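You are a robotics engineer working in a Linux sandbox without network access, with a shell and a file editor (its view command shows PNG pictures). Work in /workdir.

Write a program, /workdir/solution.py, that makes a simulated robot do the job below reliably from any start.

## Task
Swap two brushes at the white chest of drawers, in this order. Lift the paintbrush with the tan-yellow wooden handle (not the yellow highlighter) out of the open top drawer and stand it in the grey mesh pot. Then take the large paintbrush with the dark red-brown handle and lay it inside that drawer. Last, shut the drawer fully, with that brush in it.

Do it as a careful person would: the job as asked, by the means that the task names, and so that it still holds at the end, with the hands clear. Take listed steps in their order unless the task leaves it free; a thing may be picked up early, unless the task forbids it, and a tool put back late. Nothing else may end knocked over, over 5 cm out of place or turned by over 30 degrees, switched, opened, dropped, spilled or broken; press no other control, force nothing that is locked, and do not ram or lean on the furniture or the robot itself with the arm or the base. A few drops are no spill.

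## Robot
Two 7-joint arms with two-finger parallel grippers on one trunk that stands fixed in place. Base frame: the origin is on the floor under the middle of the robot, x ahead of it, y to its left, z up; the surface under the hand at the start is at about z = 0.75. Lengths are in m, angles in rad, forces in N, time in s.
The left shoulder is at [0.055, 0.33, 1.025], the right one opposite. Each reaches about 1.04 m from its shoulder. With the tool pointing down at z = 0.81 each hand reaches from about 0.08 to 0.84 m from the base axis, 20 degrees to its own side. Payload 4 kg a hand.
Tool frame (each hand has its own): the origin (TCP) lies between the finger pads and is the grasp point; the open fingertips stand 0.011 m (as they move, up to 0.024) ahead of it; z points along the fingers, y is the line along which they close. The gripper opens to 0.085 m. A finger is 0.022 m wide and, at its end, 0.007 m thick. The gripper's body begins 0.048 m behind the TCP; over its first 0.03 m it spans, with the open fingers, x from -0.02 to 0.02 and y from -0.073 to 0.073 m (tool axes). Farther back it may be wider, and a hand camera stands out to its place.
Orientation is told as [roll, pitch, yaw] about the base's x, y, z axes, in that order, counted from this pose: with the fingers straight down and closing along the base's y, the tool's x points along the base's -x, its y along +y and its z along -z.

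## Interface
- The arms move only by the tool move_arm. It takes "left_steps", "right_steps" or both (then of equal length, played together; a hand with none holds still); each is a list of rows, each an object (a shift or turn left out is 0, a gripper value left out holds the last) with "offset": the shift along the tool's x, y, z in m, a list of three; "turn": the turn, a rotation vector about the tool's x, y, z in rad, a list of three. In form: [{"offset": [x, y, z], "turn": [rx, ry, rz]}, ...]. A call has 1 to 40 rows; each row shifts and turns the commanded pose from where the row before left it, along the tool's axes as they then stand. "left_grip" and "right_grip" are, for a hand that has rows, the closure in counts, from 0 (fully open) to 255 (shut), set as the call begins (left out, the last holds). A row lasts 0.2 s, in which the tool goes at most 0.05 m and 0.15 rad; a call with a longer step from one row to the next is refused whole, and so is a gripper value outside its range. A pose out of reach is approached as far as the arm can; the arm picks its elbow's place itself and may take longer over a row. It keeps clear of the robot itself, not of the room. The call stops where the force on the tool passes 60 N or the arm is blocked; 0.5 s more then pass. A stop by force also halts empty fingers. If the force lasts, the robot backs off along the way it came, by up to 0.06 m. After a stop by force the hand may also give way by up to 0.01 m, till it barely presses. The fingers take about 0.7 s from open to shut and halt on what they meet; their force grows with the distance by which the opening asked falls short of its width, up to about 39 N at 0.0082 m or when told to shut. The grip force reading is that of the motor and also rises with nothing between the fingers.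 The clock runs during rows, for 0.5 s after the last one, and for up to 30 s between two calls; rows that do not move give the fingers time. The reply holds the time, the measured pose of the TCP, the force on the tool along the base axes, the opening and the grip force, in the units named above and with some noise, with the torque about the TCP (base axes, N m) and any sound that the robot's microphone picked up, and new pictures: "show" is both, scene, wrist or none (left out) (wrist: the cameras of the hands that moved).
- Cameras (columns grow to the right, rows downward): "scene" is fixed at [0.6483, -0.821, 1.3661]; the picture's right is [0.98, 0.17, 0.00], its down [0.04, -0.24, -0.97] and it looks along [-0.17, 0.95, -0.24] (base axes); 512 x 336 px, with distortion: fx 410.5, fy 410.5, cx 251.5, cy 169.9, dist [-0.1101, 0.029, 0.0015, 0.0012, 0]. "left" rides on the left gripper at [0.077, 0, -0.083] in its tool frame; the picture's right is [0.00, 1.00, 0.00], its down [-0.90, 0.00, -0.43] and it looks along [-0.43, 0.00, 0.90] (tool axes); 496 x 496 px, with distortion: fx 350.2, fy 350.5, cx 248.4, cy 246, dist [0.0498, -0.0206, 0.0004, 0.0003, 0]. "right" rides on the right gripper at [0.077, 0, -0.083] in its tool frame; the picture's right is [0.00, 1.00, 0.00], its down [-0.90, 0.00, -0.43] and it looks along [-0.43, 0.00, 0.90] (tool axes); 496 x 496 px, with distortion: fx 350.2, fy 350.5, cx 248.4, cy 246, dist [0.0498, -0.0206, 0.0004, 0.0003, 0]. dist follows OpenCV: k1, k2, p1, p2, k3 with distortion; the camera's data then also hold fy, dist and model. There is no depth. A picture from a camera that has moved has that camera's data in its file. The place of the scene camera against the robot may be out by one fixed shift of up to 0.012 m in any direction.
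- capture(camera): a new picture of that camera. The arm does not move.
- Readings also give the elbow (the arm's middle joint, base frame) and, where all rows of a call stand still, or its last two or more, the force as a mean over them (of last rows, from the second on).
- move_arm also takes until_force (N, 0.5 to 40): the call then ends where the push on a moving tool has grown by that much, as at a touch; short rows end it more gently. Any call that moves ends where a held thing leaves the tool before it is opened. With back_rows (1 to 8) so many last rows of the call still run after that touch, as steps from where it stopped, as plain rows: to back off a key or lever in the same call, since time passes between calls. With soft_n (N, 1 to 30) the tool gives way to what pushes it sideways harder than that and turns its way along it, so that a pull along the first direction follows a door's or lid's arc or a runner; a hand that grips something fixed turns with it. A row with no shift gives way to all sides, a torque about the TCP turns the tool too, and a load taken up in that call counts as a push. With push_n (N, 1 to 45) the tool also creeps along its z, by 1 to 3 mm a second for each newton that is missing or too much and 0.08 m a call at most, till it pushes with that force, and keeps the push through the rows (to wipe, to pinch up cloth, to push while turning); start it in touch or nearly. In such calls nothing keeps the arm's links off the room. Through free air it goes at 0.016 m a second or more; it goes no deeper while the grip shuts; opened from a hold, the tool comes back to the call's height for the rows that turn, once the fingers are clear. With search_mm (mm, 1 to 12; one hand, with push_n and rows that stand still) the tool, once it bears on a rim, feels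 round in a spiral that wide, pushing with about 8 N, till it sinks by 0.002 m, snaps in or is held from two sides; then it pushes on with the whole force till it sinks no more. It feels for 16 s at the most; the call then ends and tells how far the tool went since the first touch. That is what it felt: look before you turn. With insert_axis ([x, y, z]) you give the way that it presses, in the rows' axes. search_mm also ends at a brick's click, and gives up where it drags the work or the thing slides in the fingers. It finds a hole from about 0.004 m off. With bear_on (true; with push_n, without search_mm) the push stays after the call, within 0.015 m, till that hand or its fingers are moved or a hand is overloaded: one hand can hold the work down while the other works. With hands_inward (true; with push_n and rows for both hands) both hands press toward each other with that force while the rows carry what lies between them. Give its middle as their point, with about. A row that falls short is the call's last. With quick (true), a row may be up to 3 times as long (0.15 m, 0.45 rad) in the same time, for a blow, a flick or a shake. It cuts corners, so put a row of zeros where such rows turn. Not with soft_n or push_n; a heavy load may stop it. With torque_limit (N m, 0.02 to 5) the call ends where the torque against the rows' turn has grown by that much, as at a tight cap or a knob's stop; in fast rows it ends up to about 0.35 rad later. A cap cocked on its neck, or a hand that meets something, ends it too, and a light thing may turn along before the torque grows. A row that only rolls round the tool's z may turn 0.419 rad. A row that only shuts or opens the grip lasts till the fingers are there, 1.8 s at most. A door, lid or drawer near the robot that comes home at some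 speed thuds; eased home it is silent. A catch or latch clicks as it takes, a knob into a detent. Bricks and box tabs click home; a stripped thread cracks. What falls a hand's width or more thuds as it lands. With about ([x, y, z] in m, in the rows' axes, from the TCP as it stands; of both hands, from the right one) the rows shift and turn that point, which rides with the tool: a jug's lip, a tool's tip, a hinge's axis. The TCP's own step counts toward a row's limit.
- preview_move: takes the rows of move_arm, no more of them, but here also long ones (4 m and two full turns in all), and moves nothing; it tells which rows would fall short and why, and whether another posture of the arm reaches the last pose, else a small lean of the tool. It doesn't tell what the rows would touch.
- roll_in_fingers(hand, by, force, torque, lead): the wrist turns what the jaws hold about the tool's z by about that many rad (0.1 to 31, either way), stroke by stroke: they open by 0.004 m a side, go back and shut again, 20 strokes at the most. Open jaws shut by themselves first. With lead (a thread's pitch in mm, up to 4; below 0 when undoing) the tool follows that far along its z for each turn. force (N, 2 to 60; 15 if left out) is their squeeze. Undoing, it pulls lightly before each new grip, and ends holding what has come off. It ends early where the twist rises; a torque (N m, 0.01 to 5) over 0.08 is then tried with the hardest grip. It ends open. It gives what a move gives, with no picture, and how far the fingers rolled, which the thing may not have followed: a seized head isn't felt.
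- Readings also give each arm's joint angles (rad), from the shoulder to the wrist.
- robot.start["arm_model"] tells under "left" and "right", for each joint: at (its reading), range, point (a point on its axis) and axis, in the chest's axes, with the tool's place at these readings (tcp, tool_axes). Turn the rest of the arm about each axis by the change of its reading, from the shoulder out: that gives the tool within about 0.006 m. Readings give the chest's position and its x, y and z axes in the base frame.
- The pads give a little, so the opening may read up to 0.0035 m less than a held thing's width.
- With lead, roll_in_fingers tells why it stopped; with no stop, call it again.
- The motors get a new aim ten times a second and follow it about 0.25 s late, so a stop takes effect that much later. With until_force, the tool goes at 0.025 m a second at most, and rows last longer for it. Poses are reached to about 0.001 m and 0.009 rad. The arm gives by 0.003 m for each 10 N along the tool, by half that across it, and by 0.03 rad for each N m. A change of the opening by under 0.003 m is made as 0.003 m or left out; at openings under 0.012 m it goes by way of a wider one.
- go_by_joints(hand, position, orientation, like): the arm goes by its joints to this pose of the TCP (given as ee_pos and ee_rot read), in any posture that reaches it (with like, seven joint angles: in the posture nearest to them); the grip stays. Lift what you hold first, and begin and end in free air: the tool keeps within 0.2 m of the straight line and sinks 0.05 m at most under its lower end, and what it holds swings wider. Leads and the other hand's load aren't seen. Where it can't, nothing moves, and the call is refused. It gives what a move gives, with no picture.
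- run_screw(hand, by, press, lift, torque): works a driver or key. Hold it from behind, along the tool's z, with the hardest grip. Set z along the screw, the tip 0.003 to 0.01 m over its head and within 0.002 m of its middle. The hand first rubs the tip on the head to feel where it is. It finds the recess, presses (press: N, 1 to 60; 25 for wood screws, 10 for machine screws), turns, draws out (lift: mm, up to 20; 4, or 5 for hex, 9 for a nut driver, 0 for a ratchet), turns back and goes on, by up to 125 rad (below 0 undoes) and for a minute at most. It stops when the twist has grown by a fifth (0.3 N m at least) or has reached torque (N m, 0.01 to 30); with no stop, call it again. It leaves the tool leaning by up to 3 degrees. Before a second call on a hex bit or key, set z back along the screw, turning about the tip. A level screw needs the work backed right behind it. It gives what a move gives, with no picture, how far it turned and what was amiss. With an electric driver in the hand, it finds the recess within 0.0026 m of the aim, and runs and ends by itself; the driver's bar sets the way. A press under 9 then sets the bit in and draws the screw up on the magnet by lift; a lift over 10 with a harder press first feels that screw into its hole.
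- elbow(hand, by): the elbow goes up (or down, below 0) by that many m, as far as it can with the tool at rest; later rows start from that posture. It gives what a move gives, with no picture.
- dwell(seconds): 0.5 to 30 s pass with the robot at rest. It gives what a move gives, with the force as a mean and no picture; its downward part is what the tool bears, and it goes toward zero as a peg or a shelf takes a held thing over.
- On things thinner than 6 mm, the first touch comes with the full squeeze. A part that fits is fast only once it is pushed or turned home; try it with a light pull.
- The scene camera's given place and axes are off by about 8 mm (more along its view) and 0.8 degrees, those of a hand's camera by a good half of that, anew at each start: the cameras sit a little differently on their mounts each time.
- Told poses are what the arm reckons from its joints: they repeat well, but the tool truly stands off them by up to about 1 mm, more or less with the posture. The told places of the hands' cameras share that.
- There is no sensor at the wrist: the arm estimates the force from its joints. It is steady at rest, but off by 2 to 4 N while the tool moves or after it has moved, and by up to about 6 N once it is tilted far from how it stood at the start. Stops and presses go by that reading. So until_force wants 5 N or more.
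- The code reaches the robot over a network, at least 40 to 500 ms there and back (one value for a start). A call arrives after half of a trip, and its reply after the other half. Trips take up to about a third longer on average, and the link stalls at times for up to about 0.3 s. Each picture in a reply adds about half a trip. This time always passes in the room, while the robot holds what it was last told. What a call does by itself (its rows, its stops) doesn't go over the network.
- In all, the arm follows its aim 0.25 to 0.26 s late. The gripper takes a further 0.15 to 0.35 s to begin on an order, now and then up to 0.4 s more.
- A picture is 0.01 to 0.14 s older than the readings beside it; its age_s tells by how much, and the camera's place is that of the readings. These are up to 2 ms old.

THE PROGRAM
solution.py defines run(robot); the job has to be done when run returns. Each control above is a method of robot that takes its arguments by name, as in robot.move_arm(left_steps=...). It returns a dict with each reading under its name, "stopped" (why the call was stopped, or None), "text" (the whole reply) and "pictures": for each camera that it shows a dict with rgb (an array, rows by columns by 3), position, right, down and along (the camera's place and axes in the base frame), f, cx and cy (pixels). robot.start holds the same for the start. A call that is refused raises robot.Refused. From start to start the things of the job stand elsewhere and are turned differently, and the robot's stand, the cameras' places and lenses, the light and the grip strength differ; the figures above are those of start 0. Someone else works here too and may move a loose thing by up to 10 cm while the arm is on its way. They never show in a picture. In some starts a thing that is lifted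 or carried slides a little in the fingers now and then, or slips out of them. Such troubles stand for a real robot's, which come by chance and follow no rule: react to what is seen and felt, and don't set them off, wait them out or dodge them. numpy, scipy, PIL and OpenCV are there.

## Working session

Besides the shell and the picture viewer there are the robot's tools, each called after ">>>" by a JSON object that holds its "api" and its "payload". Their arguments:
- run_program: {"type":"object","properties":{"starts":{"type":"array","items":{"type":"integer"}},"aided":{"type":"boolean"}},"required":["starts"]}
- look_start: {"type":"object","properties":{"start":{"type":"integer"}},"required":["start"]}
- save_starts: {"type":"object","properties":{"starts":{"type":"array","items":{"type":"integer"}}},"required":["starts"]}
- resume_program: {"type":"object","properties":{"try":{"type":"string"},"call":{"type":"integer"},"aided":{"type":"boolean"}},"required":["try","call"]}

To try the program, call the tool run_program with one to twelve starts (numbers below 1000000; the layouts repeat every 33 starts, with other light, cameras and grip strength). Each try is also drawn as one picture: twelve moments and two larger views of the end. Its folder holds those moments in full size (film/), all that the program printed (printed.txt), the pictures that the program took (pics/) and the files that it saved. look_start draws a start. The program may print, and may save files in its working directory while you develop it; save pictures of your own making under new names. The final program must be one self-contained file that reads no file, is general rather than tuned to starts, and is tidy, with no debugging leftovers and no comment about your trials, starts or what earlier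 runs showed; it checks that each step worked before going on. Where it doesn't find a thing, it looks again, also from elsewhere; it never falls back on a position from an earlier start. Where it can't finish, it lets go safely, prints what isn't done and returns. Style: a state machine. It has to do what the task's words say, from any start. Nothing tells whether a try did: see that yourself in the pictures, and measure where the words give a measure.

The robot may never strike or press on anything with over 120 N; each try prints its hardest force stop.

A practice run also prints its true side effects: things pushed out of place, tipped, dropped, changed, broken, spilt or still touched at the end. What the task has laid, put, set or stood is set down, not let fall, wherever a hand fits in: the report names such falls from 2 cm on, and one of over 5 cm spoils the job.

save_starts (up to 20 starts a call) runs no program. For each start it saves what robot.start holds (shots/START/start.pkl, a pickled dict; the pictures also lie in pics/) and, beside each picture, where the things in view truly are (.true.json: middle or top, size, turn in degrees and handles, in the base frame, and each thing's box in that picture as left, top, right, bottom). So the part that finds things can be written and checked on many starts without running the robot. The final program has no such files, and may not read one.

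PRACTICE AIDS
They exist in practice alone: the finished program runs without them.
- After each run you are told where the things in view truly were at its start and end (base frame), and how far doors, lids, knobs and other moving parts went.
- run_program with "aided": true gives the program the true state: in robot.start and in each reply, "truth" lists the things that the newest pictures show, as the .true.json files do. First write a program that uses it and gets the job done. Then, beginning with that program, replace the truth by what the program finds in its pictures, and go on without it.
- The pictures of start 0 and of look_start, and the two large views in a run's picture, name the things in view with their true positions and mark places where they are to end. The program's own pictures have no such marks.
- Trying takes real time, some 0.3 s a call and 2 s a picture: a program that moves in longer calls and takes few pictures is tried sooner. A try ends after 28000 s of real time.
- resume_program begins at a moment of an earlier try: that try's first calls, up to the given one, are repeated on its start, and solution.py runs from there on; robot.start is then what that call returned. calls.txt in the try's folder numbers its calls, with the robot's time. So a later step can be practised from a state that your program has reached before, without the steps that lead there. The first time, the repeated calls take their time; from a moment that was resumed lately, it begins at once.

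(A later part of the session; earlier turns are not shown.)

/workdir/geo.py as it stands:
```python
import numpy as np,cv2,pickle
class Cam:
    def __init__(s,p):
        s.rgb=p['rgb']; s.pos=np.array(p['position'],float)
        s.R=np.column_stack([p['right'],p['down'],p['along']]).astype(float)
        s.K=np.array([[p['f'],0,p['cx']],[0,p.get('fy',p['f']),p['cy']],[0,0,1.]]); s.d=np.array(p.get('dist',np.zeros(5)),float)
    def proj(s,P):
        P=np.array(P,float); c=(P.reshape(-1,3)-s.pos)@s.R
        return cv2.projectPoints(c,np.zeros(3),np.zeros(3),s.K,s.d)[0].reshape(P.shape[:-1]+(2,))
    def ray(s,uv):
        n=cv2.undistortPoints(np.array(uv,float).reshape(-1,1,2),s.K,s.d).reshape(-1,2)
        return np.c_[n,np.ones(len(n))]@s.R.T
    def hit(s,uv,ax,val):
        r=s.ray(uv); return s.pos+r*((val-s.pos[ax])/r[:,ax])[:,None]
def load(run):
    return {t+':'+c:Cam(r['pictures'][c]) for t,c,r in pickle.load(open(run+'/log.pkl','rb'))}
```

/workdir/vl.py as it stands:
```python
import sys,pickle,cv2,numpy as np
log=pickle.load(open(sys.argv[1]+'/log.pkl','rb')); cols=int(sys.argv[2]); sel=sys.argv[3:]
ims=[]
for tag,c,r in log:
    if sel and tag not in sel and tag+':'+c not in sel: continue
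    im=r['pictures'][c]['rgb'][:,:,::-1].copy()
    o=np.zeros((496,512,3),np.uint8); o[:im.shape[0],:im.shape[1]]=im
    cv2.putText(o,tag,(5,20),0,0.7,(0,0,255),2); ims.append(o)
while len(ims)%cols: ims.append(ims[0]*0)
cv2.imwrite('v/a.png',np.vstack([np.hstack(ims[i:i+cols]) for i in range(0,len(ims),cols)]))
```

>>> {"api": "run_program", "payload": {"starts": [1], "aided": true}}

```text
start 1: the program ran to its end; ended at 140 s after 77 calls; force stops 0; side effects: none; picture: runs/003_start1/film.png
truly, at the start (base frame, m): mop paintbrush middle [0.51, 0.184, 0.775], turned -2.0 degrees; brush pot middle [0.765, 0.1, 0.999], turned -90.0 degrees; large round paintbrush middle [0.675, -0.002, 0.955], turned -90.0 degrees; top supply chest drawer inside top [0.539, 0.2, 0.769], turned -90.0 degrees; top supply chest drawer middle [0.478, 0.2, 0.81], slid to 0.3 (shut 0.0, open 0.343)
truly, at the end (base frame, m): mop paintbrush middle [0.792, 0.102, 1.037], turned 3.0 degrees; brush pot middle [0.77, 0.099, 0.999], turned -90.0 degrees; large round paintbrush middle [0.675, -0.002, 0.955], turned -90.0 degrees; top supply chest drawer middle [0.778, 0.2, 0.81], slid to -0.0 (shut 0.0, open 0.343); spare rose paint pan middle [0.71, 0.22, 0.955], turned -72.0 degrees; spare sap green paint pan middle [0.71, 0.26, 0.955], turned -82.0 degrees; spare lemon yellow paint pan middle [0.71, 0.3, 0.955], turned -92.0 degrees; spare cerulean paint pan middle [0.71, 0.34, 0.955], turned -102.0 degrees
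truly, parts that move: top supply chest drawer slides from 0 (shut) to 343 (open) mm: 300 at the start, -0 to 300 on the way, -0 at the end
.3] op 0.0 30.8 J [-0.117, 0.871, -1.911, 1.941, 0.902, 1.578, 1.541] stop None
 left t 120.8 at [0.2793 0.0799 0.8902] [-0.004, -0.082, -0.353] err 0.0007 0.008 F [-0.4, -0.6, 0.2] op 0.0 30.7 J [-0.042, 1.002, -1.698, 2.143, 1.105, 1.379, 1.396] stop None
 left t 123.6 at [0.3187 0.0805 0.8905] [0.009, -0.091, -0.342] err 0.0015 0.012 F [-6.1, 0.2, 1.2] op 0.0 31.0 J [-0.084, 1.038, -1.679, 2.072, 1.141, 1.422, 1.496] stop None
 left t 126.9 at [0.4448 0.0798 0.8836] [-0.007, -0.597, -0.178] err 0.0014 0.017 F [-6.9, 0.5, -2.3] op 0.0 30.2 J [-0.086, 0.986, -1.473, 2.238, 1.724, 1.37, 1.107] stop None
 left t 130.3 at [0.575  0.079  0.8725] [0.0, -0.969, 0.002] err 0.0027 0.009 F [-6.7, -0.4, 0.6] op 0.0 27.9 J [0.051, 1.121, -1.15, 2.124, 2.197, 1.56, 0.86] stop None
home left t 135.1 at [0.6063 0.0809 0.8706] [0.002, -0.965, 0.002] err 0.0187 0.006 F [-3.4, 0.4, -1.2] op 0.0 31.1 J [0.014, 1.126, -1.133, 2.049, 2.224, 1.484, 0.932] stop stopped in row 21 (left hand): the force on the tool changed by as much as was asked; the commanded pose now lies on the row's line, as far along as the tool got
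t: 135.1
left_ee_pos: [0.6063, 0.0809, 0.8706]
left_ee_rot: [0.002, -0.965, 0.002]
left_force: [-3.4, 0.4, -1.2]
left_moment: [0.0, -0.14, 0.03]
left_opening: 0.0
left_finger_force: 31.1
left_joint angles: [0.014, 1.126, -1.133, 2.049, 2.224, 1.484, 0.932]
left_elbow: [0.437, 0.3339, 1.2109]
right_ee_pos: [0.3698, -0.3348, 1.2407]
right_ee_rot: [-0.005, -0.004, 0.002]
right_force: [-0.8, 1.3, 0.6]
right_moment: [-0.18, -0.24, -0.03]
right_opening: 0.085
right_finger_force: 0.1
right_joint angles: [-1.033, 0.468, -1.852, 1.176, 0.515, 2.047, 2.546]
right_elbow: [0.1421, -0.4949, 1.4031]
left joints allow a turn about the tool's z of: [3.84, -4.538]
chest position: [0.0001, 0.0001, 1.0249]
chest axes: [[1.0, 0.0, 0.0001], [0.0, 1.0, 0.0], [-0.0001, 0.0, 1.0]]
heard: click
stops so far: 1
stopped in row 21 (left hand): the force on the tool changed by as much as was asked; the commanded pose now lies on the row's line, as far along as the tool got
 left t 136.4 at [0.5249 0.0794 0.9004] [-0.01, -0.953, 0.005] err 0.0007 0.010 F [0.1, 0.5, -2.4] op 0.085 0.1 J [0.093, 1.038, -1.229, 2.222, 2.059, 1.625, 0.791] stop None
    c0 old round paintbrush [0.812, 0.21, 0.773] 2.0 1 [0.768, 0.779]
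 left t 139.8 at [0.5246 0.1499 1.1494] [0.004, -0.175, -0.171] err 0.0007 0.006 F [-0.9, -0.9, -0.2] op 0.085 0.0 J [-0.257, 0.742, -1.627, 1.124, 0.944, 1.819, 2.314] stop None
```

```bash
cd /workdir; grep -v -E '^(left_|right_|chest|t:)' runs/003_start1/printed.txt | head -52 | cut -c1-330
```

```text
 right t 3.7 at [ 0.3694 -0.3349  1.2398] [0.002, 0.0, 0.0] err 0.0006 0.002 F [-0.8, 1.2, -0.3] op 0.085 0.2 J [-0.951, 0.103, -1.065, 1.18, 0.094, 1.911, 3.061] stop None
 left t 5.3 at [0.4405 0.2391 1.2196] [-0.002, -0.047, -0.004] err 0.0006 0.007 F [-0.2, 0.6, -0.4] op 0.085 0.0 J [0.819, 0.204, 0.799, 1.121, -0.152, 1.826, 3.07] stop None
 left t 7.2 at [0.5453 0.0698 1.2006] [0.007, -0.264, -0.26] err 0.0007 0.008 F [-0.7, 1.4, -1.1] op 0.085 0.1 J [0.843, 0.445, 0.632, 0.873, -0.243, 1.627, 3.06] stop None
 left t 9.2 at [0.5231 0.1827 1.0252] [-0.004, 0.0, -0.035] err 0.0003 0.004 F [0.0, -0.7, 1.3] op 0.0211 0.1 J [0.618, 0.461, 0.503, 1.372, -0.223, 1.363, 3.063] stop None
 left t 10.9 at [0.5434 0.1822 0.8743] [0.0, 0.0, -0.035] err 0.0010 0.000 F [-0.9, 0.6, 0.8] op 0.0211 0.1 J [0.431, 0.634, 0.223, 1.557, -0.161, 0.969, 3.016] stop None
 left t 12.2 at [0.5429 0.1838 0.8255] [0.0, 0.0, -0.035] err 0.0011 0.000 F [-0.2, -0.6, 1.1] op 0.0211 0.0 J [0.344, 0.702, 0.086, 1.607, -0.073, 0.838, 2.946] stop None
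    m05 mop paintbrush [0.541, 0.186, 0.775] -2.0 1 [0.768, 0.782]
 left t 14.7 at [0.5669 0.184  0.8092] [0.0, -0.002, -0.035] err 0.0094 0.002 F [-0.8, 0.1, 0.1] op 0.0211 0.1 J [0.22, 0.771, -0.098, 1.529, 0.091, 0.845, 2.826] stop stopped in row 8 (left hand): the force on the tool changed by as much as was asked; the commanded pose now lies on the row's line, as far along as the tool got
touch left t 18.3 at [0.5713 0.1853 0.7932] [0.0, 0.0, -0.035] err 0.0086 0.000 F [0.0, -0.7, 0.9] op 0.0211 0.1 J [0.206, 0.806, -0.113, 1.52, 0.112, 0.822, 2.815] stop stopped in row 15 (left hand): the force on the tool changed by as much as was asked; the commanded pose now lies on the row's line, as far along as the tool go
left joints allow a turn about the tool's z of: [0.873, -6.283]
stopped in row 15 (left hand): the force on the tool changed by as much as was asked; the commanded pose now lies on the row's line, as far along as the tool got
 left t 19.1 at [0.5707 0.1857 0.796 ] [0.0, 0.0, -0.035] err 0.0007 0.000 F [0.2, -0.7, -0.1] op 0.0211 0.0 J [0.206, 0.801, -0.115, 1.52, 0.112, 0.827, 2.815] stop None
grip 255 0.0113 37.7 None
 left t 22.7 at [0.5581 0.1864 0.8149] [0.002, 0.113, -0.038] err 0.0337 0.113 F [-0.1, -1.8, -10.8] op 0.0113 37.7 J [0.178, 0.819, -0.152, 1.417, 0.098, 1.025, 2.834] stop stopped in row 4 (left hand): the arm was blocked (hand on something outside); the commanded pose is now the measured one
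    ml mop paintbrush [0.526, 0.188, 0.797] -2.0 6 [0.781, 0.813]
 left t 26.0 at [0.5476 0.1856 1.0492] [0.001, -0.009, -0.035] err 0.0033 0.009 F [-0.9, -0.1, -0.4] op 0.0109 37.4 J [0.187, 0.489, -0.175, 1.213, 0.086, 1.438, 2.826] stop None
{'stopped': None, 'text': 'left hand would fall short: row 1 (row 1: joint 6 at its end (1 is at the shoulder); short by 0.37 m and 0.541 rad; no clear posture reaches the last pose from here)', 'left hand would fall short': 'row 1 (row 1: joint 6 at its end (1 is at the shoulder); short by 0.37 m and 0.541 rad; no clear posture
 left t 28.3 at [0.634  0.0998 1.2192] [-0.005, -0.791, 0.005] err 0.0010 0.007 F [-2.1, 1.2, -2.3] op 0.0109 37.9 J [0.487, 0.264, -0.12, 1.29, 0.546, 0.96, 2.374] stop None
    p1 mop paintbrush [0.623, 0.1, 1.189] 0.0 33 [1.131, 1.247]
 right t 31.7 at [ 0.6099 -0.1204  1.2696] [-0.005, -0.956, 0.967] err 0.0010 0.006 F [2.7, -0.3, 0.3] op 0.085 0.0 J [-0.586, 1.026, -2.196, 1.292, 1.171, 1.29, 3.068] stop None
 left t 34.9 at [0.8115 0.1004 1.2036] [0.003, -1.309, -0.005] err 0.0014 0.002 F [-1.6, -0.3, -4.2] op 0.0109 37.4 J [0.902, 0.595, 0.747, 1.405, 1.223, 0.127, 1.478] stop None
    o1 mop paintbrush [0.817, 0.1, 1.172] 0.0 63 [1.082, 1.262]
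 left t 36.2 at [0.8112 0.0996 1.2023] [0.005, -1.309, -0.007] err 0.0004 0.003 F [-1.5, -0.4, -3.9] op 0.0109 37.6 J [0.908, 0.599, 0.756, 1.407, 1.225, 0.122, 1.47] stop None
 left t 41.5 at [0.7826 0.0997 1.0938] [0.009, -1.309, -0.011] err 0.0009 0.003 F [-1.3, 0.2, -3.0] op 0.0109 37.8 J [1.223, 1.04, 1.438, 1.679, 0.806, -0.38, 1.37] stop None
    o2 mop paintbrush [0.788, 0.1, 1.062] 0.0 63 [0.972, 1.152]
touch left t 45.4 at [0.7769 0.1004 1.0745] [0.009, -1.309, -0.009] err 0.0008 0.002 F [-0.6, 0.0, -0.4] op 0.0109 37.9 J [1.236, 1.096, 1.464, 1.719, 0.737, -0.422, 1.386] stop None
 left t 46.9 at [0.797  0.0994 1.0686] [-0.01, -1.154, 0.012] err 0.0014 0.005 F [-3.5, 0.2, -4.1] op 0.0109 38.0 J [1.028, 0.799, 1.002, 1.548, 1.251, -0.105, 1.218] stop None
    o3 mop paintbrush [0.796, 0.099, 1.038] 1.0 51 [0.958, 1.119]
    o3 brush pot [0.771, 0.099, 1.002] -89.0 4 [0.95, 1.054]
grip 160 0.0316 0.1 None
 left t 50.4 at [0.7136 0.0999 1.1064] [0.009, -1.15, -0.007] err 0.0011 0.004 F [-0.9, 1.4, -3.9] op 0.0316 0.1 J [1.262, 0.628, 1.117, 1.752, 1.265, -0.037, 1.281] stop None
    o4 mop paintbrush [0.792, 0.102, 1.037] 3.0 56 [0.952, 1.122]
 left t 53.7 at [0.5652 0.0702 1.1997] [0.0, -0.524, -0.181] err 0.0008 0.006 F [-0.7, 1.7, -0.8] op 0.0846 0.1 J [0.415, 0.278, -0.239, 1.18, 0.304, 1.222, 2.656] stop None
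 right t 57.0 at [ 0.3696 -0.3356  1.2405] [-0.005, -0.004, 0.0] err 0.0009 0.006 F [-0.1, -0.2, -1.2] op 0.085 0.1 J [-1.038, 0.466, -1.854, 1.178, 0.515, 2.046, 2.548] stop None
 left t 60.4 at [0.5986 0.0427 1.1435] [0.297, -0.395, -1.19] err 0.0360 0.480 F [-0.5, -0.1, -0.1] op 0.0316 0.1 J [-0.049, 1.075, -2.084, 1.183, 1.602, 1.836, 3.06] stop None
 left t 61.5 at [0.5998 0.0437 1.1415] [0.298, -0.393, -1.191] err 0.1486 0.506 F [-0.5, -0.4, 0.1] op 0.0316 0.1 J [-0.063, 1.063, -2.054, 1.187, 1.574, 1.81, 3.061] stop None
 left t 62.6 at [0.6007 0.044  1.1399] [0.288, -0.394, -1.187] err 0.1469 0.504 F [-1.5, -0.3, -0.2] op 0.0316 0.1 J [-0.065, 1.066, -2.054, 1.183, 1.571, 1.808, 3.063] stop None
 left t 63.7 at [0.6006 0.0433 1.1337] [0.29, -0.394, -1.187] err 0.1670 0.505 F [-0.7, -0.9, 0.3] op 0.0316 0.1 J [-0.07, 1.075, -2.049, 1.203, 1.571, 1.798, 3.053] stop None
touch left t 92.4 at [0.649  0.083  0.9879] [0.042, -0.358, -1.016] err 0.0881 0.577 F [-0.9, 0.5, -1.3] op 0.0316 0.2 J [-0.173, 1.347, -2.018, 1.216, 1.578, 1.709, 3.06] stop None
 left t 94.1 at [0.649  0.0834 0.987 ] [0.043, -0.359, -1.016] err 0.0039 0.578 F [-1.8, -0.7, -0.8] op 0.0316 0.1 J [-0.14, 1.405, -2.128, 1.223, 1.681, 1.796, 3.06] stop None
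grip 255 0.0 30.1 None
 left t 96.8 at [0.6489 0.0834 0.987 ] [0.044, -0.358, -1.016] err 0.0400 0.578 F [-1.6, -0.7, -0.8] op 0.0 30.8 J [-0.14, 1.405, -2.128, 1.223, 1.681, 1.796, 3.06] stop None
 left t 99.2 at [4.9450e-01 5.0000e-04 1.0289e+00] [0.005, -0.265, -0.437] err 0.0013 0.006 F [-1.0, 0.0, -1.0] op 0.0 30.1 J [0.023, 1.052, -1.792, 1.415, 1.316, 1.724, 2.063] stop None
 left t 101.3 at [ 4.943e-01 -8.000e-04  8.665e-01] [-0.003, -0.26, -0.436] err 0.0012 0.003 F [-0.4, 0.3, 0.8] op 0.0 30.7 J [-0.007, 1.285, -1.635, 1.681, 1.524, 1.517, 1.887] stop None
 left t 104.4 at [4.945e-01 2.000e-04 8.164e-01] [-0.003, -0.258, -0.436] err 0.0007 0.005 F [-0.3, 0.2, 0.1] op 0.0 30.7 J [-0.01, 1.354, -1.566, 1.728, 1.606, 1.454, 1.847] stop None
touch left t 107.7 at [0.4957 0.     0.7976] [0.004, -0.264, -0.436] err 0.0008 0.005 F [-0.1, -0.5, -0.1] op 0.0 30.5 J [-0.005, 1.386, -1.543, 1.738, 1.648, 1.445, 1.829] stop None
 left t 108.5 at [4.953e-01 3.000e-04 8.000e-01] [0.004, -0.264, -0.436] err 0.0006 0.005 F [0.1, 0.3, -0.7] op 0.0 30.4 J [-0.005, 1.381, -1.545, 1.738, 1.644, 1.447, 1.829] stop None
grip 170 0.0281 0.0 None
 left t 112.2 at [4.961e-01 5.000e-04 1.066e+00] [-0.002, -0.267, -0.436] err 0.0012 0.006 F [-2.2, 0.8, -1.2] op 0.0281 0.1 J [0.024, 0.969, -1.761, 1.325, 1.239, 1.724, 2.136] stop None
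grip 0 0.085 0.1 None
 left t 115.8 at [0.2808 0.0798 0.9988] [-0.002, -0.098, -0.352] err 0.0015 0.011 F [0.0, -0.1, -0.3] op 0.0 30.8 J [-0.117, 0.871, -1.911, 1.941, 0.902, 1.578, 1.541] stop None
 left t 120.8 at [0.2793 0.0799 0.8902] [-0.004, -0.082, -0.353] err 0.0007 0.008 F [-0.4, -0.6, 0.2] op 0.0 30.7 J [-0.042, 1.002, -1.698, 2.143, 1.105, 1.379, 1.396] stop None
```

View /workdir/runs/003_start1/film.png

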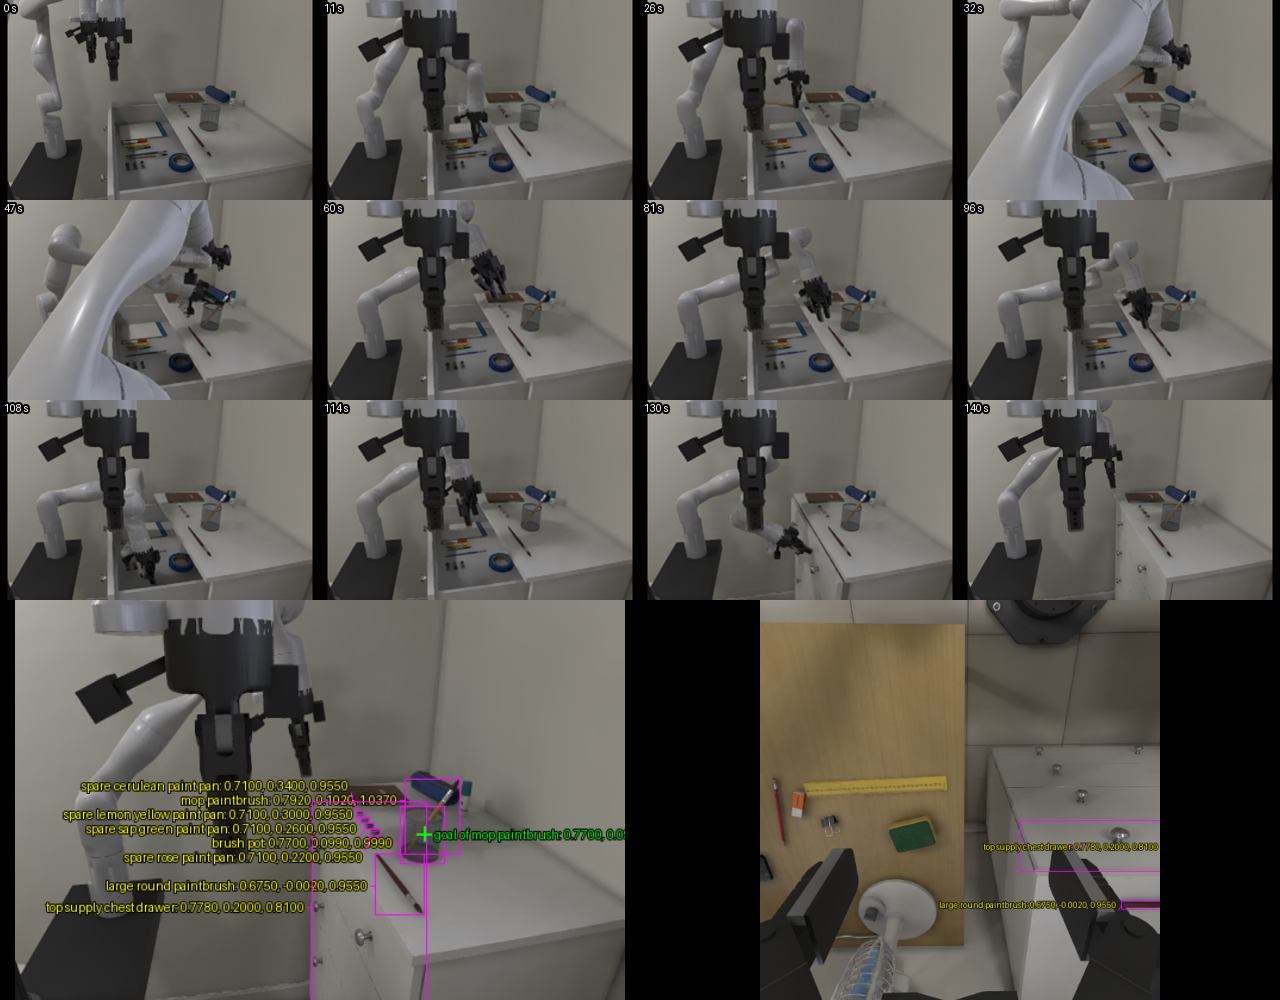

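```bash
cd /workdir; python3 vl.py runs/003_start1 4 v1 v2 m10 m05 mg p1 o0 o1:right o2:right o4:right p2 c0; python3 -c "
import cv2; im=cv2.imread('v/a.png'); cv2.imwrite('v/a.png',cv2.resize(im,None,fx=0.8,fy=0.8,interpolation=cv2.INTER_AREA))"
```

```text
(no output)
```

View /workdir/v/a.png

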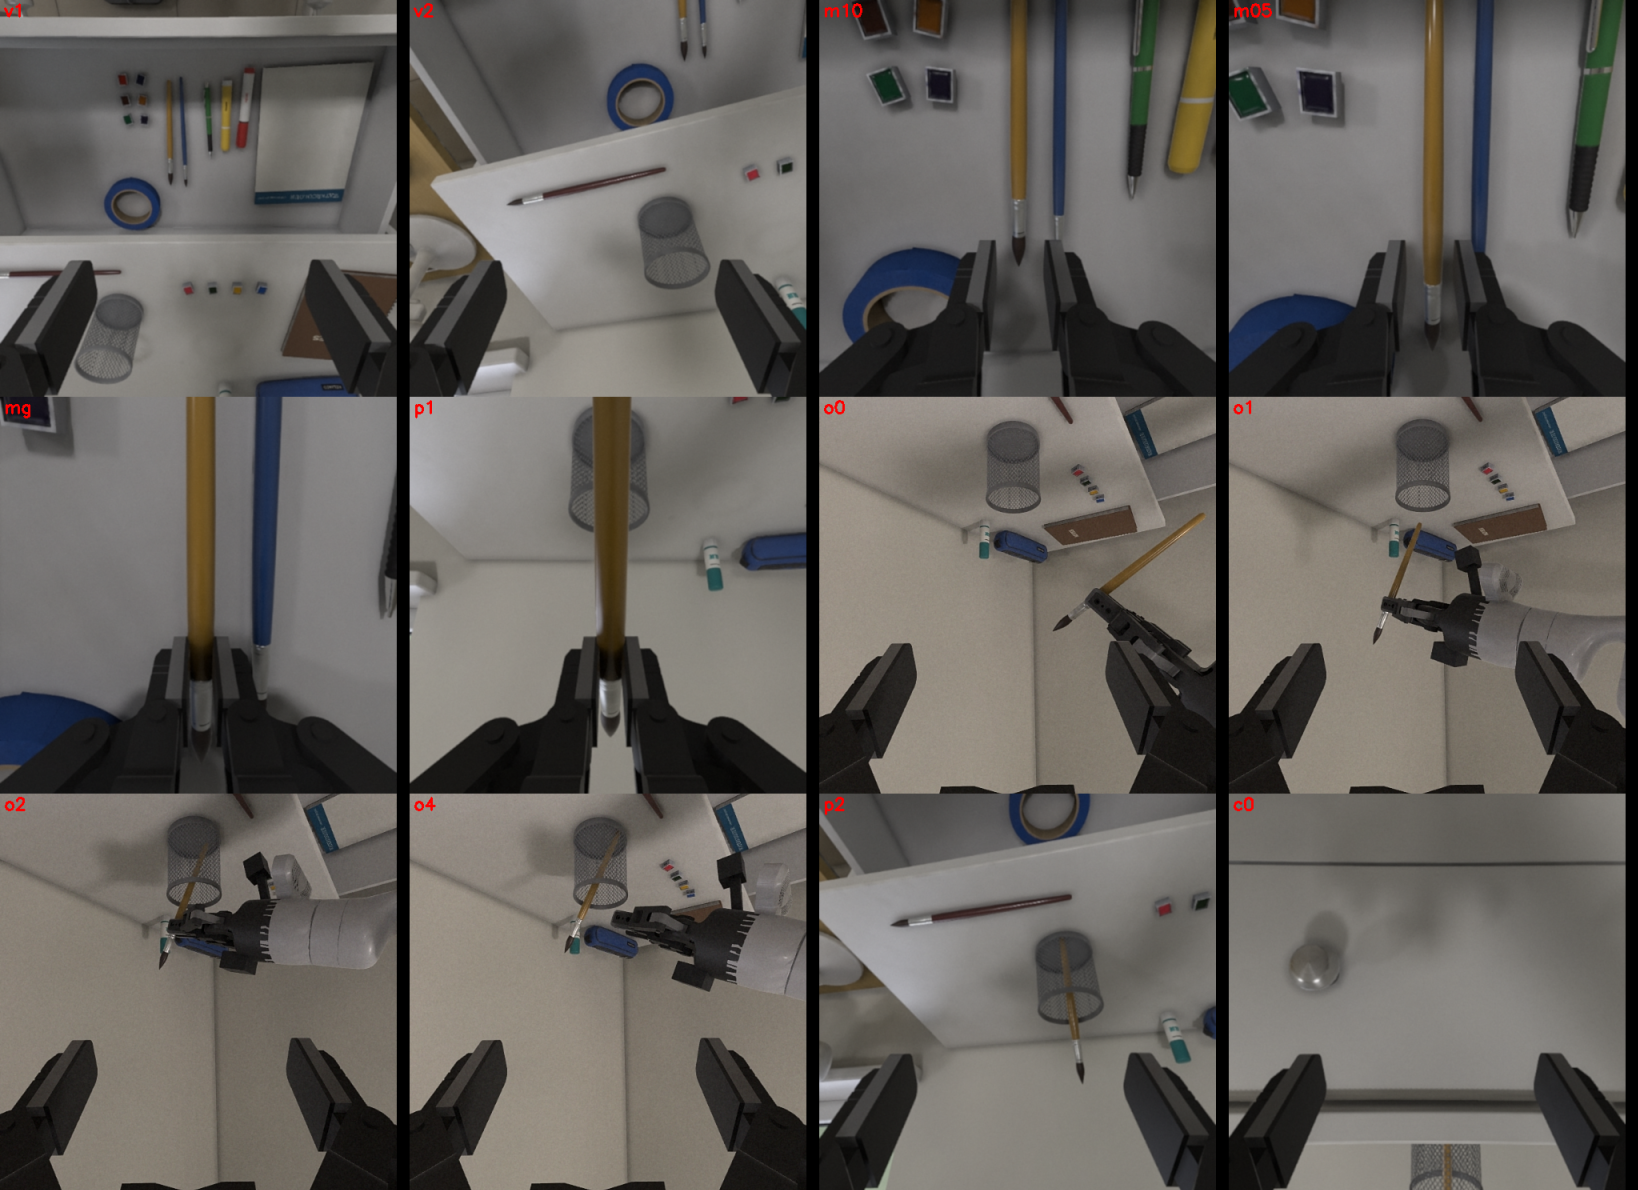

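```bash
cd /workdir; cat > cal.py <<'E'
from geo import *
from scipy.spatial.transform import Rotation as Rot
np.set_printoptions(precision=4,suppress=True)
DOWN=np.diag([-1.,1.,-1.])
tiles=[]
for i in (0,2,5,7):
    s=pickle.load(open(f'shots/{i}/start.pkl','rb'))
    for h in ('left','right'):
        c=Cam(s['pictures'][h]); p=np.array(s[h+'_ee_pos']); R=Rot.from_euler('xyz',s[h+'_ee_rot']).as_matrix()@DOWN
        print(i,h,R.T@(c.pos-p),(R.T@c.R)[:,2],(R.T@c.R)[:,0])
        if i in (0,2):
            im=(255*(c.rgb[:,:,::-1]/255.)**0.6).astype(np.uint8); im=cv2.resize(im,None,fx=3,fy=3,interpolation=cv2.INTER_CUBIC)
            w=s[h+'_opening']/2
            for sg in (-1,1):
                P=np.array([[.011,sg*w,-.025],[.011,sg*w,.011],[-.011,sg*w,.011],[-.011,sg*w,-.025]])
                uv=(c.proj(P@R.T+p)+.5)*3; cv2.polylines(im,[uv.astype(np.int32)],True,(0,0,255),1)
            tiles.append(np.hstack([im[860:1480,:440],im[860:1480,-440:]]))
cv2.imwrite('v/a.png',cv2.resize(np.vstack([np.hstack(tiles[:2]),np.hstack(tiles[2:])]),None,fx=0.75,fy=0.75,interpolation=cv2.INTER_AREA))
E
python3 cal.py
```

```text
0 left [ 0.0782 -0.0004 -0.0823] [-0.4318  0.0004  0.902 ] [ 0.0007  1.     -0.0003]
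0 right [ 0.0765 -0.0002 -0.0842] [-0.4312 -0.0003  0.9023] [0.0013 1.     0.0009]
2 left [ 0.076  -0.0001 -0.0824] [-0.4304 -0.      0.9027] [-0.0005  1.     -0.0002]
2 right [ 0.0775  0.0003 -0.0843] [-0.4306 -0.0005  0.9025] [-0.0013  1.     -0.0001]
5 left [ 0.0761 -0.0004 -0.0825] [-0.4298 -0.0004  0.9029] [-0.0004  1.      0.0002]
5 right [ 0.0768  0.0002 -0.0841] [-0.4295 -0.0002  0.9031] [0.0011 1.     0.0008]
7 left [ 0.0763  0.0003 -0.0826] [-0.4313 -0.0003  0.9022] [-0.0008  1.     -0.    ]
7 right [ 0.077   0.0006 -0.0844] [-0.43    0.0001  0.9028] [-0.001   1.     -0.0006]
```

View /workdir/v/a.png

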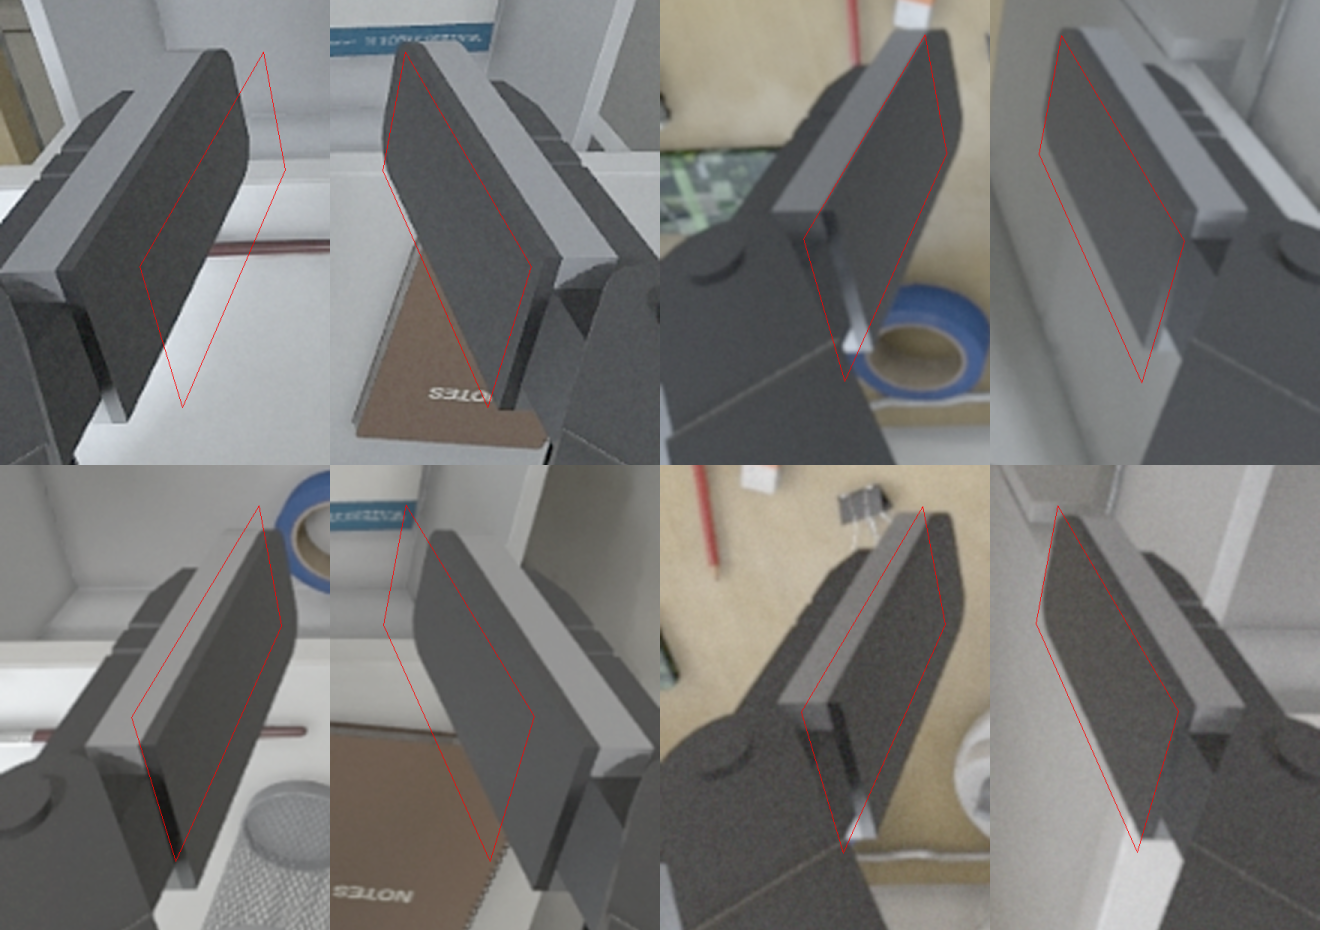

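```bash
cd /workdir; cat > vis.py <<'E'
import numpy as np, cv2
from scipy.ndimage import map_coordinates
from scipy.optimize import minimize
from scipy.spatial.transform import Rotation as Rot
DOWN=np.diag([-1.,1.,-1.])
def sample(image,uv):
    return map_coordinates(image,[uv[...,1],uv[...,0]],order=1,mode='nearest')
class View:
    def __init__(self,picture,mount=np.zeros(4)):
        self.rgb=np.asarray(picture['rgb'],np.float32)
        axes=np.column_stack([picture['right'],picture['down'],picture['along']])
        self.position=np.asarray(picture['position'])+axes@mount[:3]
        self.axes=axes@Rot.from_rotvec([0,0,mount[3]]).as_matrix()
        self.focal=np.array([picture['f'],picture.get('fy',picture['f'])])
        self.centre=np.array([picture['cx'],picture['cy']])
        self.dist=np.asarray(picture.get('dist',np.zeros(5)),float)
    def pixels(self,local):
        depth=np.maximum(local[...,2],1e-3)
        x,y=np.clip(local[...,0]/depth,-1.2,1.2),np.clip(local[...,1]/depth,-1.2,1.2)
        k1,k2,p1,p2,k3=self.dist; r2=x*x+y*y
        radial=1+r2*(k1+r2*(k2+r2*k3))
        u=x*radial+2*p1*x*y+p2*(r2+2*x*x); v=y*radial+2*p2*x*y+p1*(r2+2*y*y)
        return np.stack([u,v],-1)*self.focal+self.centre
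    def project(self,points): return self.pixels((points-self.position)@self.axes)
def pad_edges(opening,t=0.002,zt=0.011,xa=0.011,xb=-0.011):
    w=opening/2; pts=[]; bright=[]
    for s in (-1,1):
        for a,b,n,k in (((xa,w+t,-0.022),(xa,w+t,0.008),(0,1,0),12),
                      ((xb,w,-0.022),(xb,w,0.008),(-1,0,0),12),
                      ((-0.007,w,zt),(0.007,w,zt),(0,0,1),10),
                      ((xa,w+0.0005,zt),(xa,w+0.003,zt),(0,0,1),4)):
            p=np.linspace(a,b,k)*[1,s,1]; pts.append(p); bright.append(p+np.array(n)*[1,s,1]*1e-3)
    return np.vstack(pts),np.vstack(bright)
E
cat > cal.py <<'E'
from vis import *
import pickle,json
np.set_printoptions(precision=4,suppress=True,linewidth=150)
MP=np.array([0.077,0,-0.083]); MA=np.array([[0,-0.9025,-0.4307],[1,0,0],[0,-0.4307,0.9025]])
def edges(w):
    E=[]
    for s in (-1,1):
        for a,b,n,k in (((.011,w+.002,-0.022),(.011,w+.002,0.008),(0,1,0),12),
                      ((-.011,w,-0.022),(-.011,w,0.008),(-1,0,0),12),
                      ((-0.007,w,.011),(0.007,w,.011),(0,0,1),10),
                      ((.011,w+0.0005,.011),(.011,w+0.003,.011),(0,0,1),5)):
            E.append((np.linspace(a,b,k)*[1,s,1],np.array(n)*[1,s,1]))
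    return E
def calib(pics,op):
    v=View(pics[0]); g=np.mean([np.log(View(p).rgb.mean(2)+8) for p in pics],0)
    P=[];N=[]
    for p,n in edges(op/2):
        l=(p-MP)@MA; uv=v.pixels(l); t=uv[-1]-uv[0]; nn=np.array([-t[1],t[0]])/np.linalg.norm(t)
        if nn@(v.pixels(l[0]+1e-3*n@MA)-uv[0])<0: nn=-nn
        P.append(l);N.append(np.tile(nn,(len(p),1)))
    P=np.vstack(P);N=np.vstack(N)
    def score(loc,img,d):
        uv=v.pixels(loc); return np.tanh(4*(sample(img,uv+d*N)-sample(img,uv-d*N))).mean(-1)
    r=np.arange(-0.009,0.0091,0.00075); G=np.stack(np.meshgrid(r,r,r),-1).reshape(-1,3)
    s=score(P-G[:,None],cv2.GaussianBlur(g,(0,0),1.5),2.5); m=np.r_[G[s.argmax()],0]
    f=cv2.GaussianBlur(g,(0,0),1.0)
    def cost(x):
        uv=v.pixels((P-x[:3])@Rot.from_rotvec([0,0,x[3]]).as_matrix()); return -np.tanh(1.5*(sample(f,uv+N)-sample(f,uv-N))).mean()
    o=minimize(cost,m,method='Nelder-Mead',options=dict(initial_simplex=np.vstack([m,m+np.diag([5e-4]*3+[5e-3])]),xatol=2e-5,fatol=1e-5))
    return o.x,s.max(),-o.fun
if __name__=='__main__':
  A=[]
  for i in range(20):
    s=pickle.load(open(f'shots/{i}/start.pkl','rb')); row=[]
    for h in ('left','right'):
        m,a,b=calib([s['pictures'][h]],s[h+'_opening']); A.append(m); row.append('%s %.2f %.2f'%(np.round(m*1000,1),a,b))
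    # check with truth boxes
    e=[]
    for mm in (np.zeros(4),A[-2]):
        v=View(s['pictures']['left'],mm)
        t=[t for t in json.load(open(f'shots/{i}/pics/000_left.true.json'))['things'] if t['name'].startswith('mop')][0]
        a=np.radians(t['yaw']); ends=np.array(t['centre'])+np.outer([-1,1],[np.cos(a),np.sin(a),0])*0.0985
        uv=v.project(ends).mean(0); b=t['box']; e.append(np.round(uv-[(b[0]+b[2])/2,(b[1]+b[3])/2],1))
    print(i,*row,*e)
  print(np.mean(A,0)*1000,np.std(A,0)*1000)
  for t,c,r in pickle.load(open('runs/003_start1/log.pkl','rb'))[1:14]:
    p,R=r['pose'][c]; pic=r['pictures'][c]; print(t,c,R.T@(pic['position']-p),R.T@pic['along'],R.T@pic['right'])
E
python3 cal.py
```

```text
0 [ 2.9  2.5  5.6 16.1] 0.87 0.61 [-1.6  2.7 -5.2  3.7] 0.90 0.42 [4.2 2.9] [2.6 1.6]
1 [-0.7 -3.5  5.   4.8] 0.88 0.51 [ 3.6  0.3 -6.5 13.4] 0.95 0.52 [ 1.  -2.1] [1.2 0.1]
2 [-3.5 -1.   1.9 -0.4] 0.87 0.47 [-1.6 -0.8 -5.8  5.3] 0.97 0.51 [-1.8  1.4] [0. 2.]
3 [-3.4 -3.1  0.1 -5.9] 0.96 0.52 [-1.5 -1.9  5.6 -2.1] 0.96 0.48 [0.2 0.6] [2.  2.3]
4 [ 5.7 -2.5 -0.5 -1.1] 0.85 0.45 [ 2.4 -0.5  7.9 -3.9] 0.93 0.50 [ 3.5 -2. ] [ 0.3 -0.6]
5 [ 3.  -0.  -3.5 -1.7] 0.93 0.48 [-0.1 -2.3 -6.6 -6.5] 0.94 0.49 [2.4 1.6] [0.7 1.6]
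6 [-0.7 -2.3  0.7 13.3] 0.93 0.57 [  3.3  -1.4 -10.8   8.4] 0.95 0.50 [0.9 2.6] [1.3 4.7]
7 [ 0.2 -3.1 -3.8  2.8] 0.88 0.49 [-2.8 -2.9  8.5 11.7] 0.89 0.46 [-0.6 -0.3] [-0.4  1.9]
8 [-4.2  0.1 -5.7 -4. ] 0.89 0.49 [-1.   0.5 -6.6  6.1] 0.94 0.48 [-2.9  2.7] [0.  2.5]
9 [ 2.4 -3.   6.2  0.4] 0.97 0.52 [ 2.1  2.2 -1.7  2.9] 0.93 0.40 [-0.1 -0.2] [-1.9  1.7]
10 [  0.2   1.1   0.8 -16.3] 0.84 0.42 [ 3.5 -1.2  3.7 -0.7] 0.98 0.59 [2.  4.7] [2.1 3.3]
11 [ 2.5 -3.   6.5 -6.1] 0.87 0.54 [ 4.2 -2.3 -9.  -6.5] 0.93 0.50 [1.3 0.7] [-0.8  2.1]
12 [ 0.9 -3.1 -2.4 -5.8] 0.81 0.48 [  1.2  -5.2  -1.5 -10.7] 0.94 0.57 [-1.7 -1.6] [-1.8 -0.2]
13 [ -4.5  -0.9 -11.    4.2] 0.95 0.53 [2.1 0.7 1.9 6.1] 0.95 0.48 [0.  2.6] [2.7 2.9]
14 [ 9.5 -4.7  1.3 -8.8] 0.46 0.29 [ 4.7 -3.2  2.1 -4.6] 0.93 0.44 [5.6 2.9] [-0.2  4.9]
15 [  1.8  -2.3  -4.8 -10.5] 0.88 0.53 [-1.6 -1.  -1.9  0.7] 0.96 0.54 [-0.1 -2.5] [-0.7 -1.5]
16 [  3.2   2.2  -8.1 -15.7] 0.98 0.48 [ 1.4 -1.  -0.4  7.6] 0.90 0.48 [-0.4  1.3] [-1.9 -0.9]
17 [-0.8 -3.4  2.8 -2.7] 0.97 0.51 [-4.6  1.5  2.1 -3.6] 0.89 0.44 [-0.3 -1.6] [0.1 0.2]
18 [-4.  -1.1  4.3 -7.9] 0.75 0.42 [ 1.2  1.7  1.4 11.3] 0.85 0.36 [-0.3 -0.1] [1.6 0.1]
19 [-3.2 -1.2  7.9  8.7] 0.95 0.56 [ -0.7   0.2   1.2 -10.1] 0.88 0.55 [ 0.1 -2.2] [ 1.4 -0.9]
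[ 0.5402 -1.1519 -0.4547 -0.1948] [3.0793 1.9833 5.2219 7.921 ]
v1 left [ 0.0774 -0.0006 -0.0828] [-0.4325 -0.0009  0.9016] [0.0013 1.     0.0015]
v2 left [ 0.0773 -0.0009 -0.082 ] [-0.4311 -0.0021  0.9023] [0.0001 1.     0.0023]
m25 left [ 0.0773 -0.0006 -0.0822] [-0.4295  0.003   0.9031] [ 0.0019  0.9999 -0.0025]
m10 left [ 0.0775 -0.     -0.0825] [-0.43   -0.0003  0.9028] [0.0014 1.     0.0009]
m05 left [ 0.0772 -0.0003 -0.0825] [-0.4305 -0.0007  0.9026] [0.0012 1.     0.0014]
mg left [ 0.077  -0.0007 -0.0827] [-0.4307 -0.0009  0.9025] [0.0009 1.     0.0014]
ml left [ 0.0773 -0.0005 -0.0829] [-0.4278 -0.0002  0.9039] [0.0004 1.     0.0004]
p1 left [ 0.0775 -0.0006 -0.083 ] [-0.4301  0.0016  0.9027] [ 0.0016  1.     -0.001 ]
o0 right [ 0.0764 -0.0008 -0.083 ] [-0.4306 -0.0012  0.9025] [-0.0003  1.      0.0012]
o1 right [ 0.0756 -0.0004 -0.0837] [-0.4294  0.0022  0.9031] [ 0.0019  1.     -0.0016]
o1 left [ 0.0774 -0.0008 -0.0834] [-0.4307  0.0007  0.9025] [ 0.0007  1.     -0.0004]
o2 right [ 0.0758 -0.0002 -0.0836] [-0.4303  0.0001  0.9026] [0.0008 1.     0.0002]
o2 left [ 0.0773 -0.0005 -0.0833] [-0.4304  0.0013  0.9027] [ 0.0025  1.     -0.0003]
```

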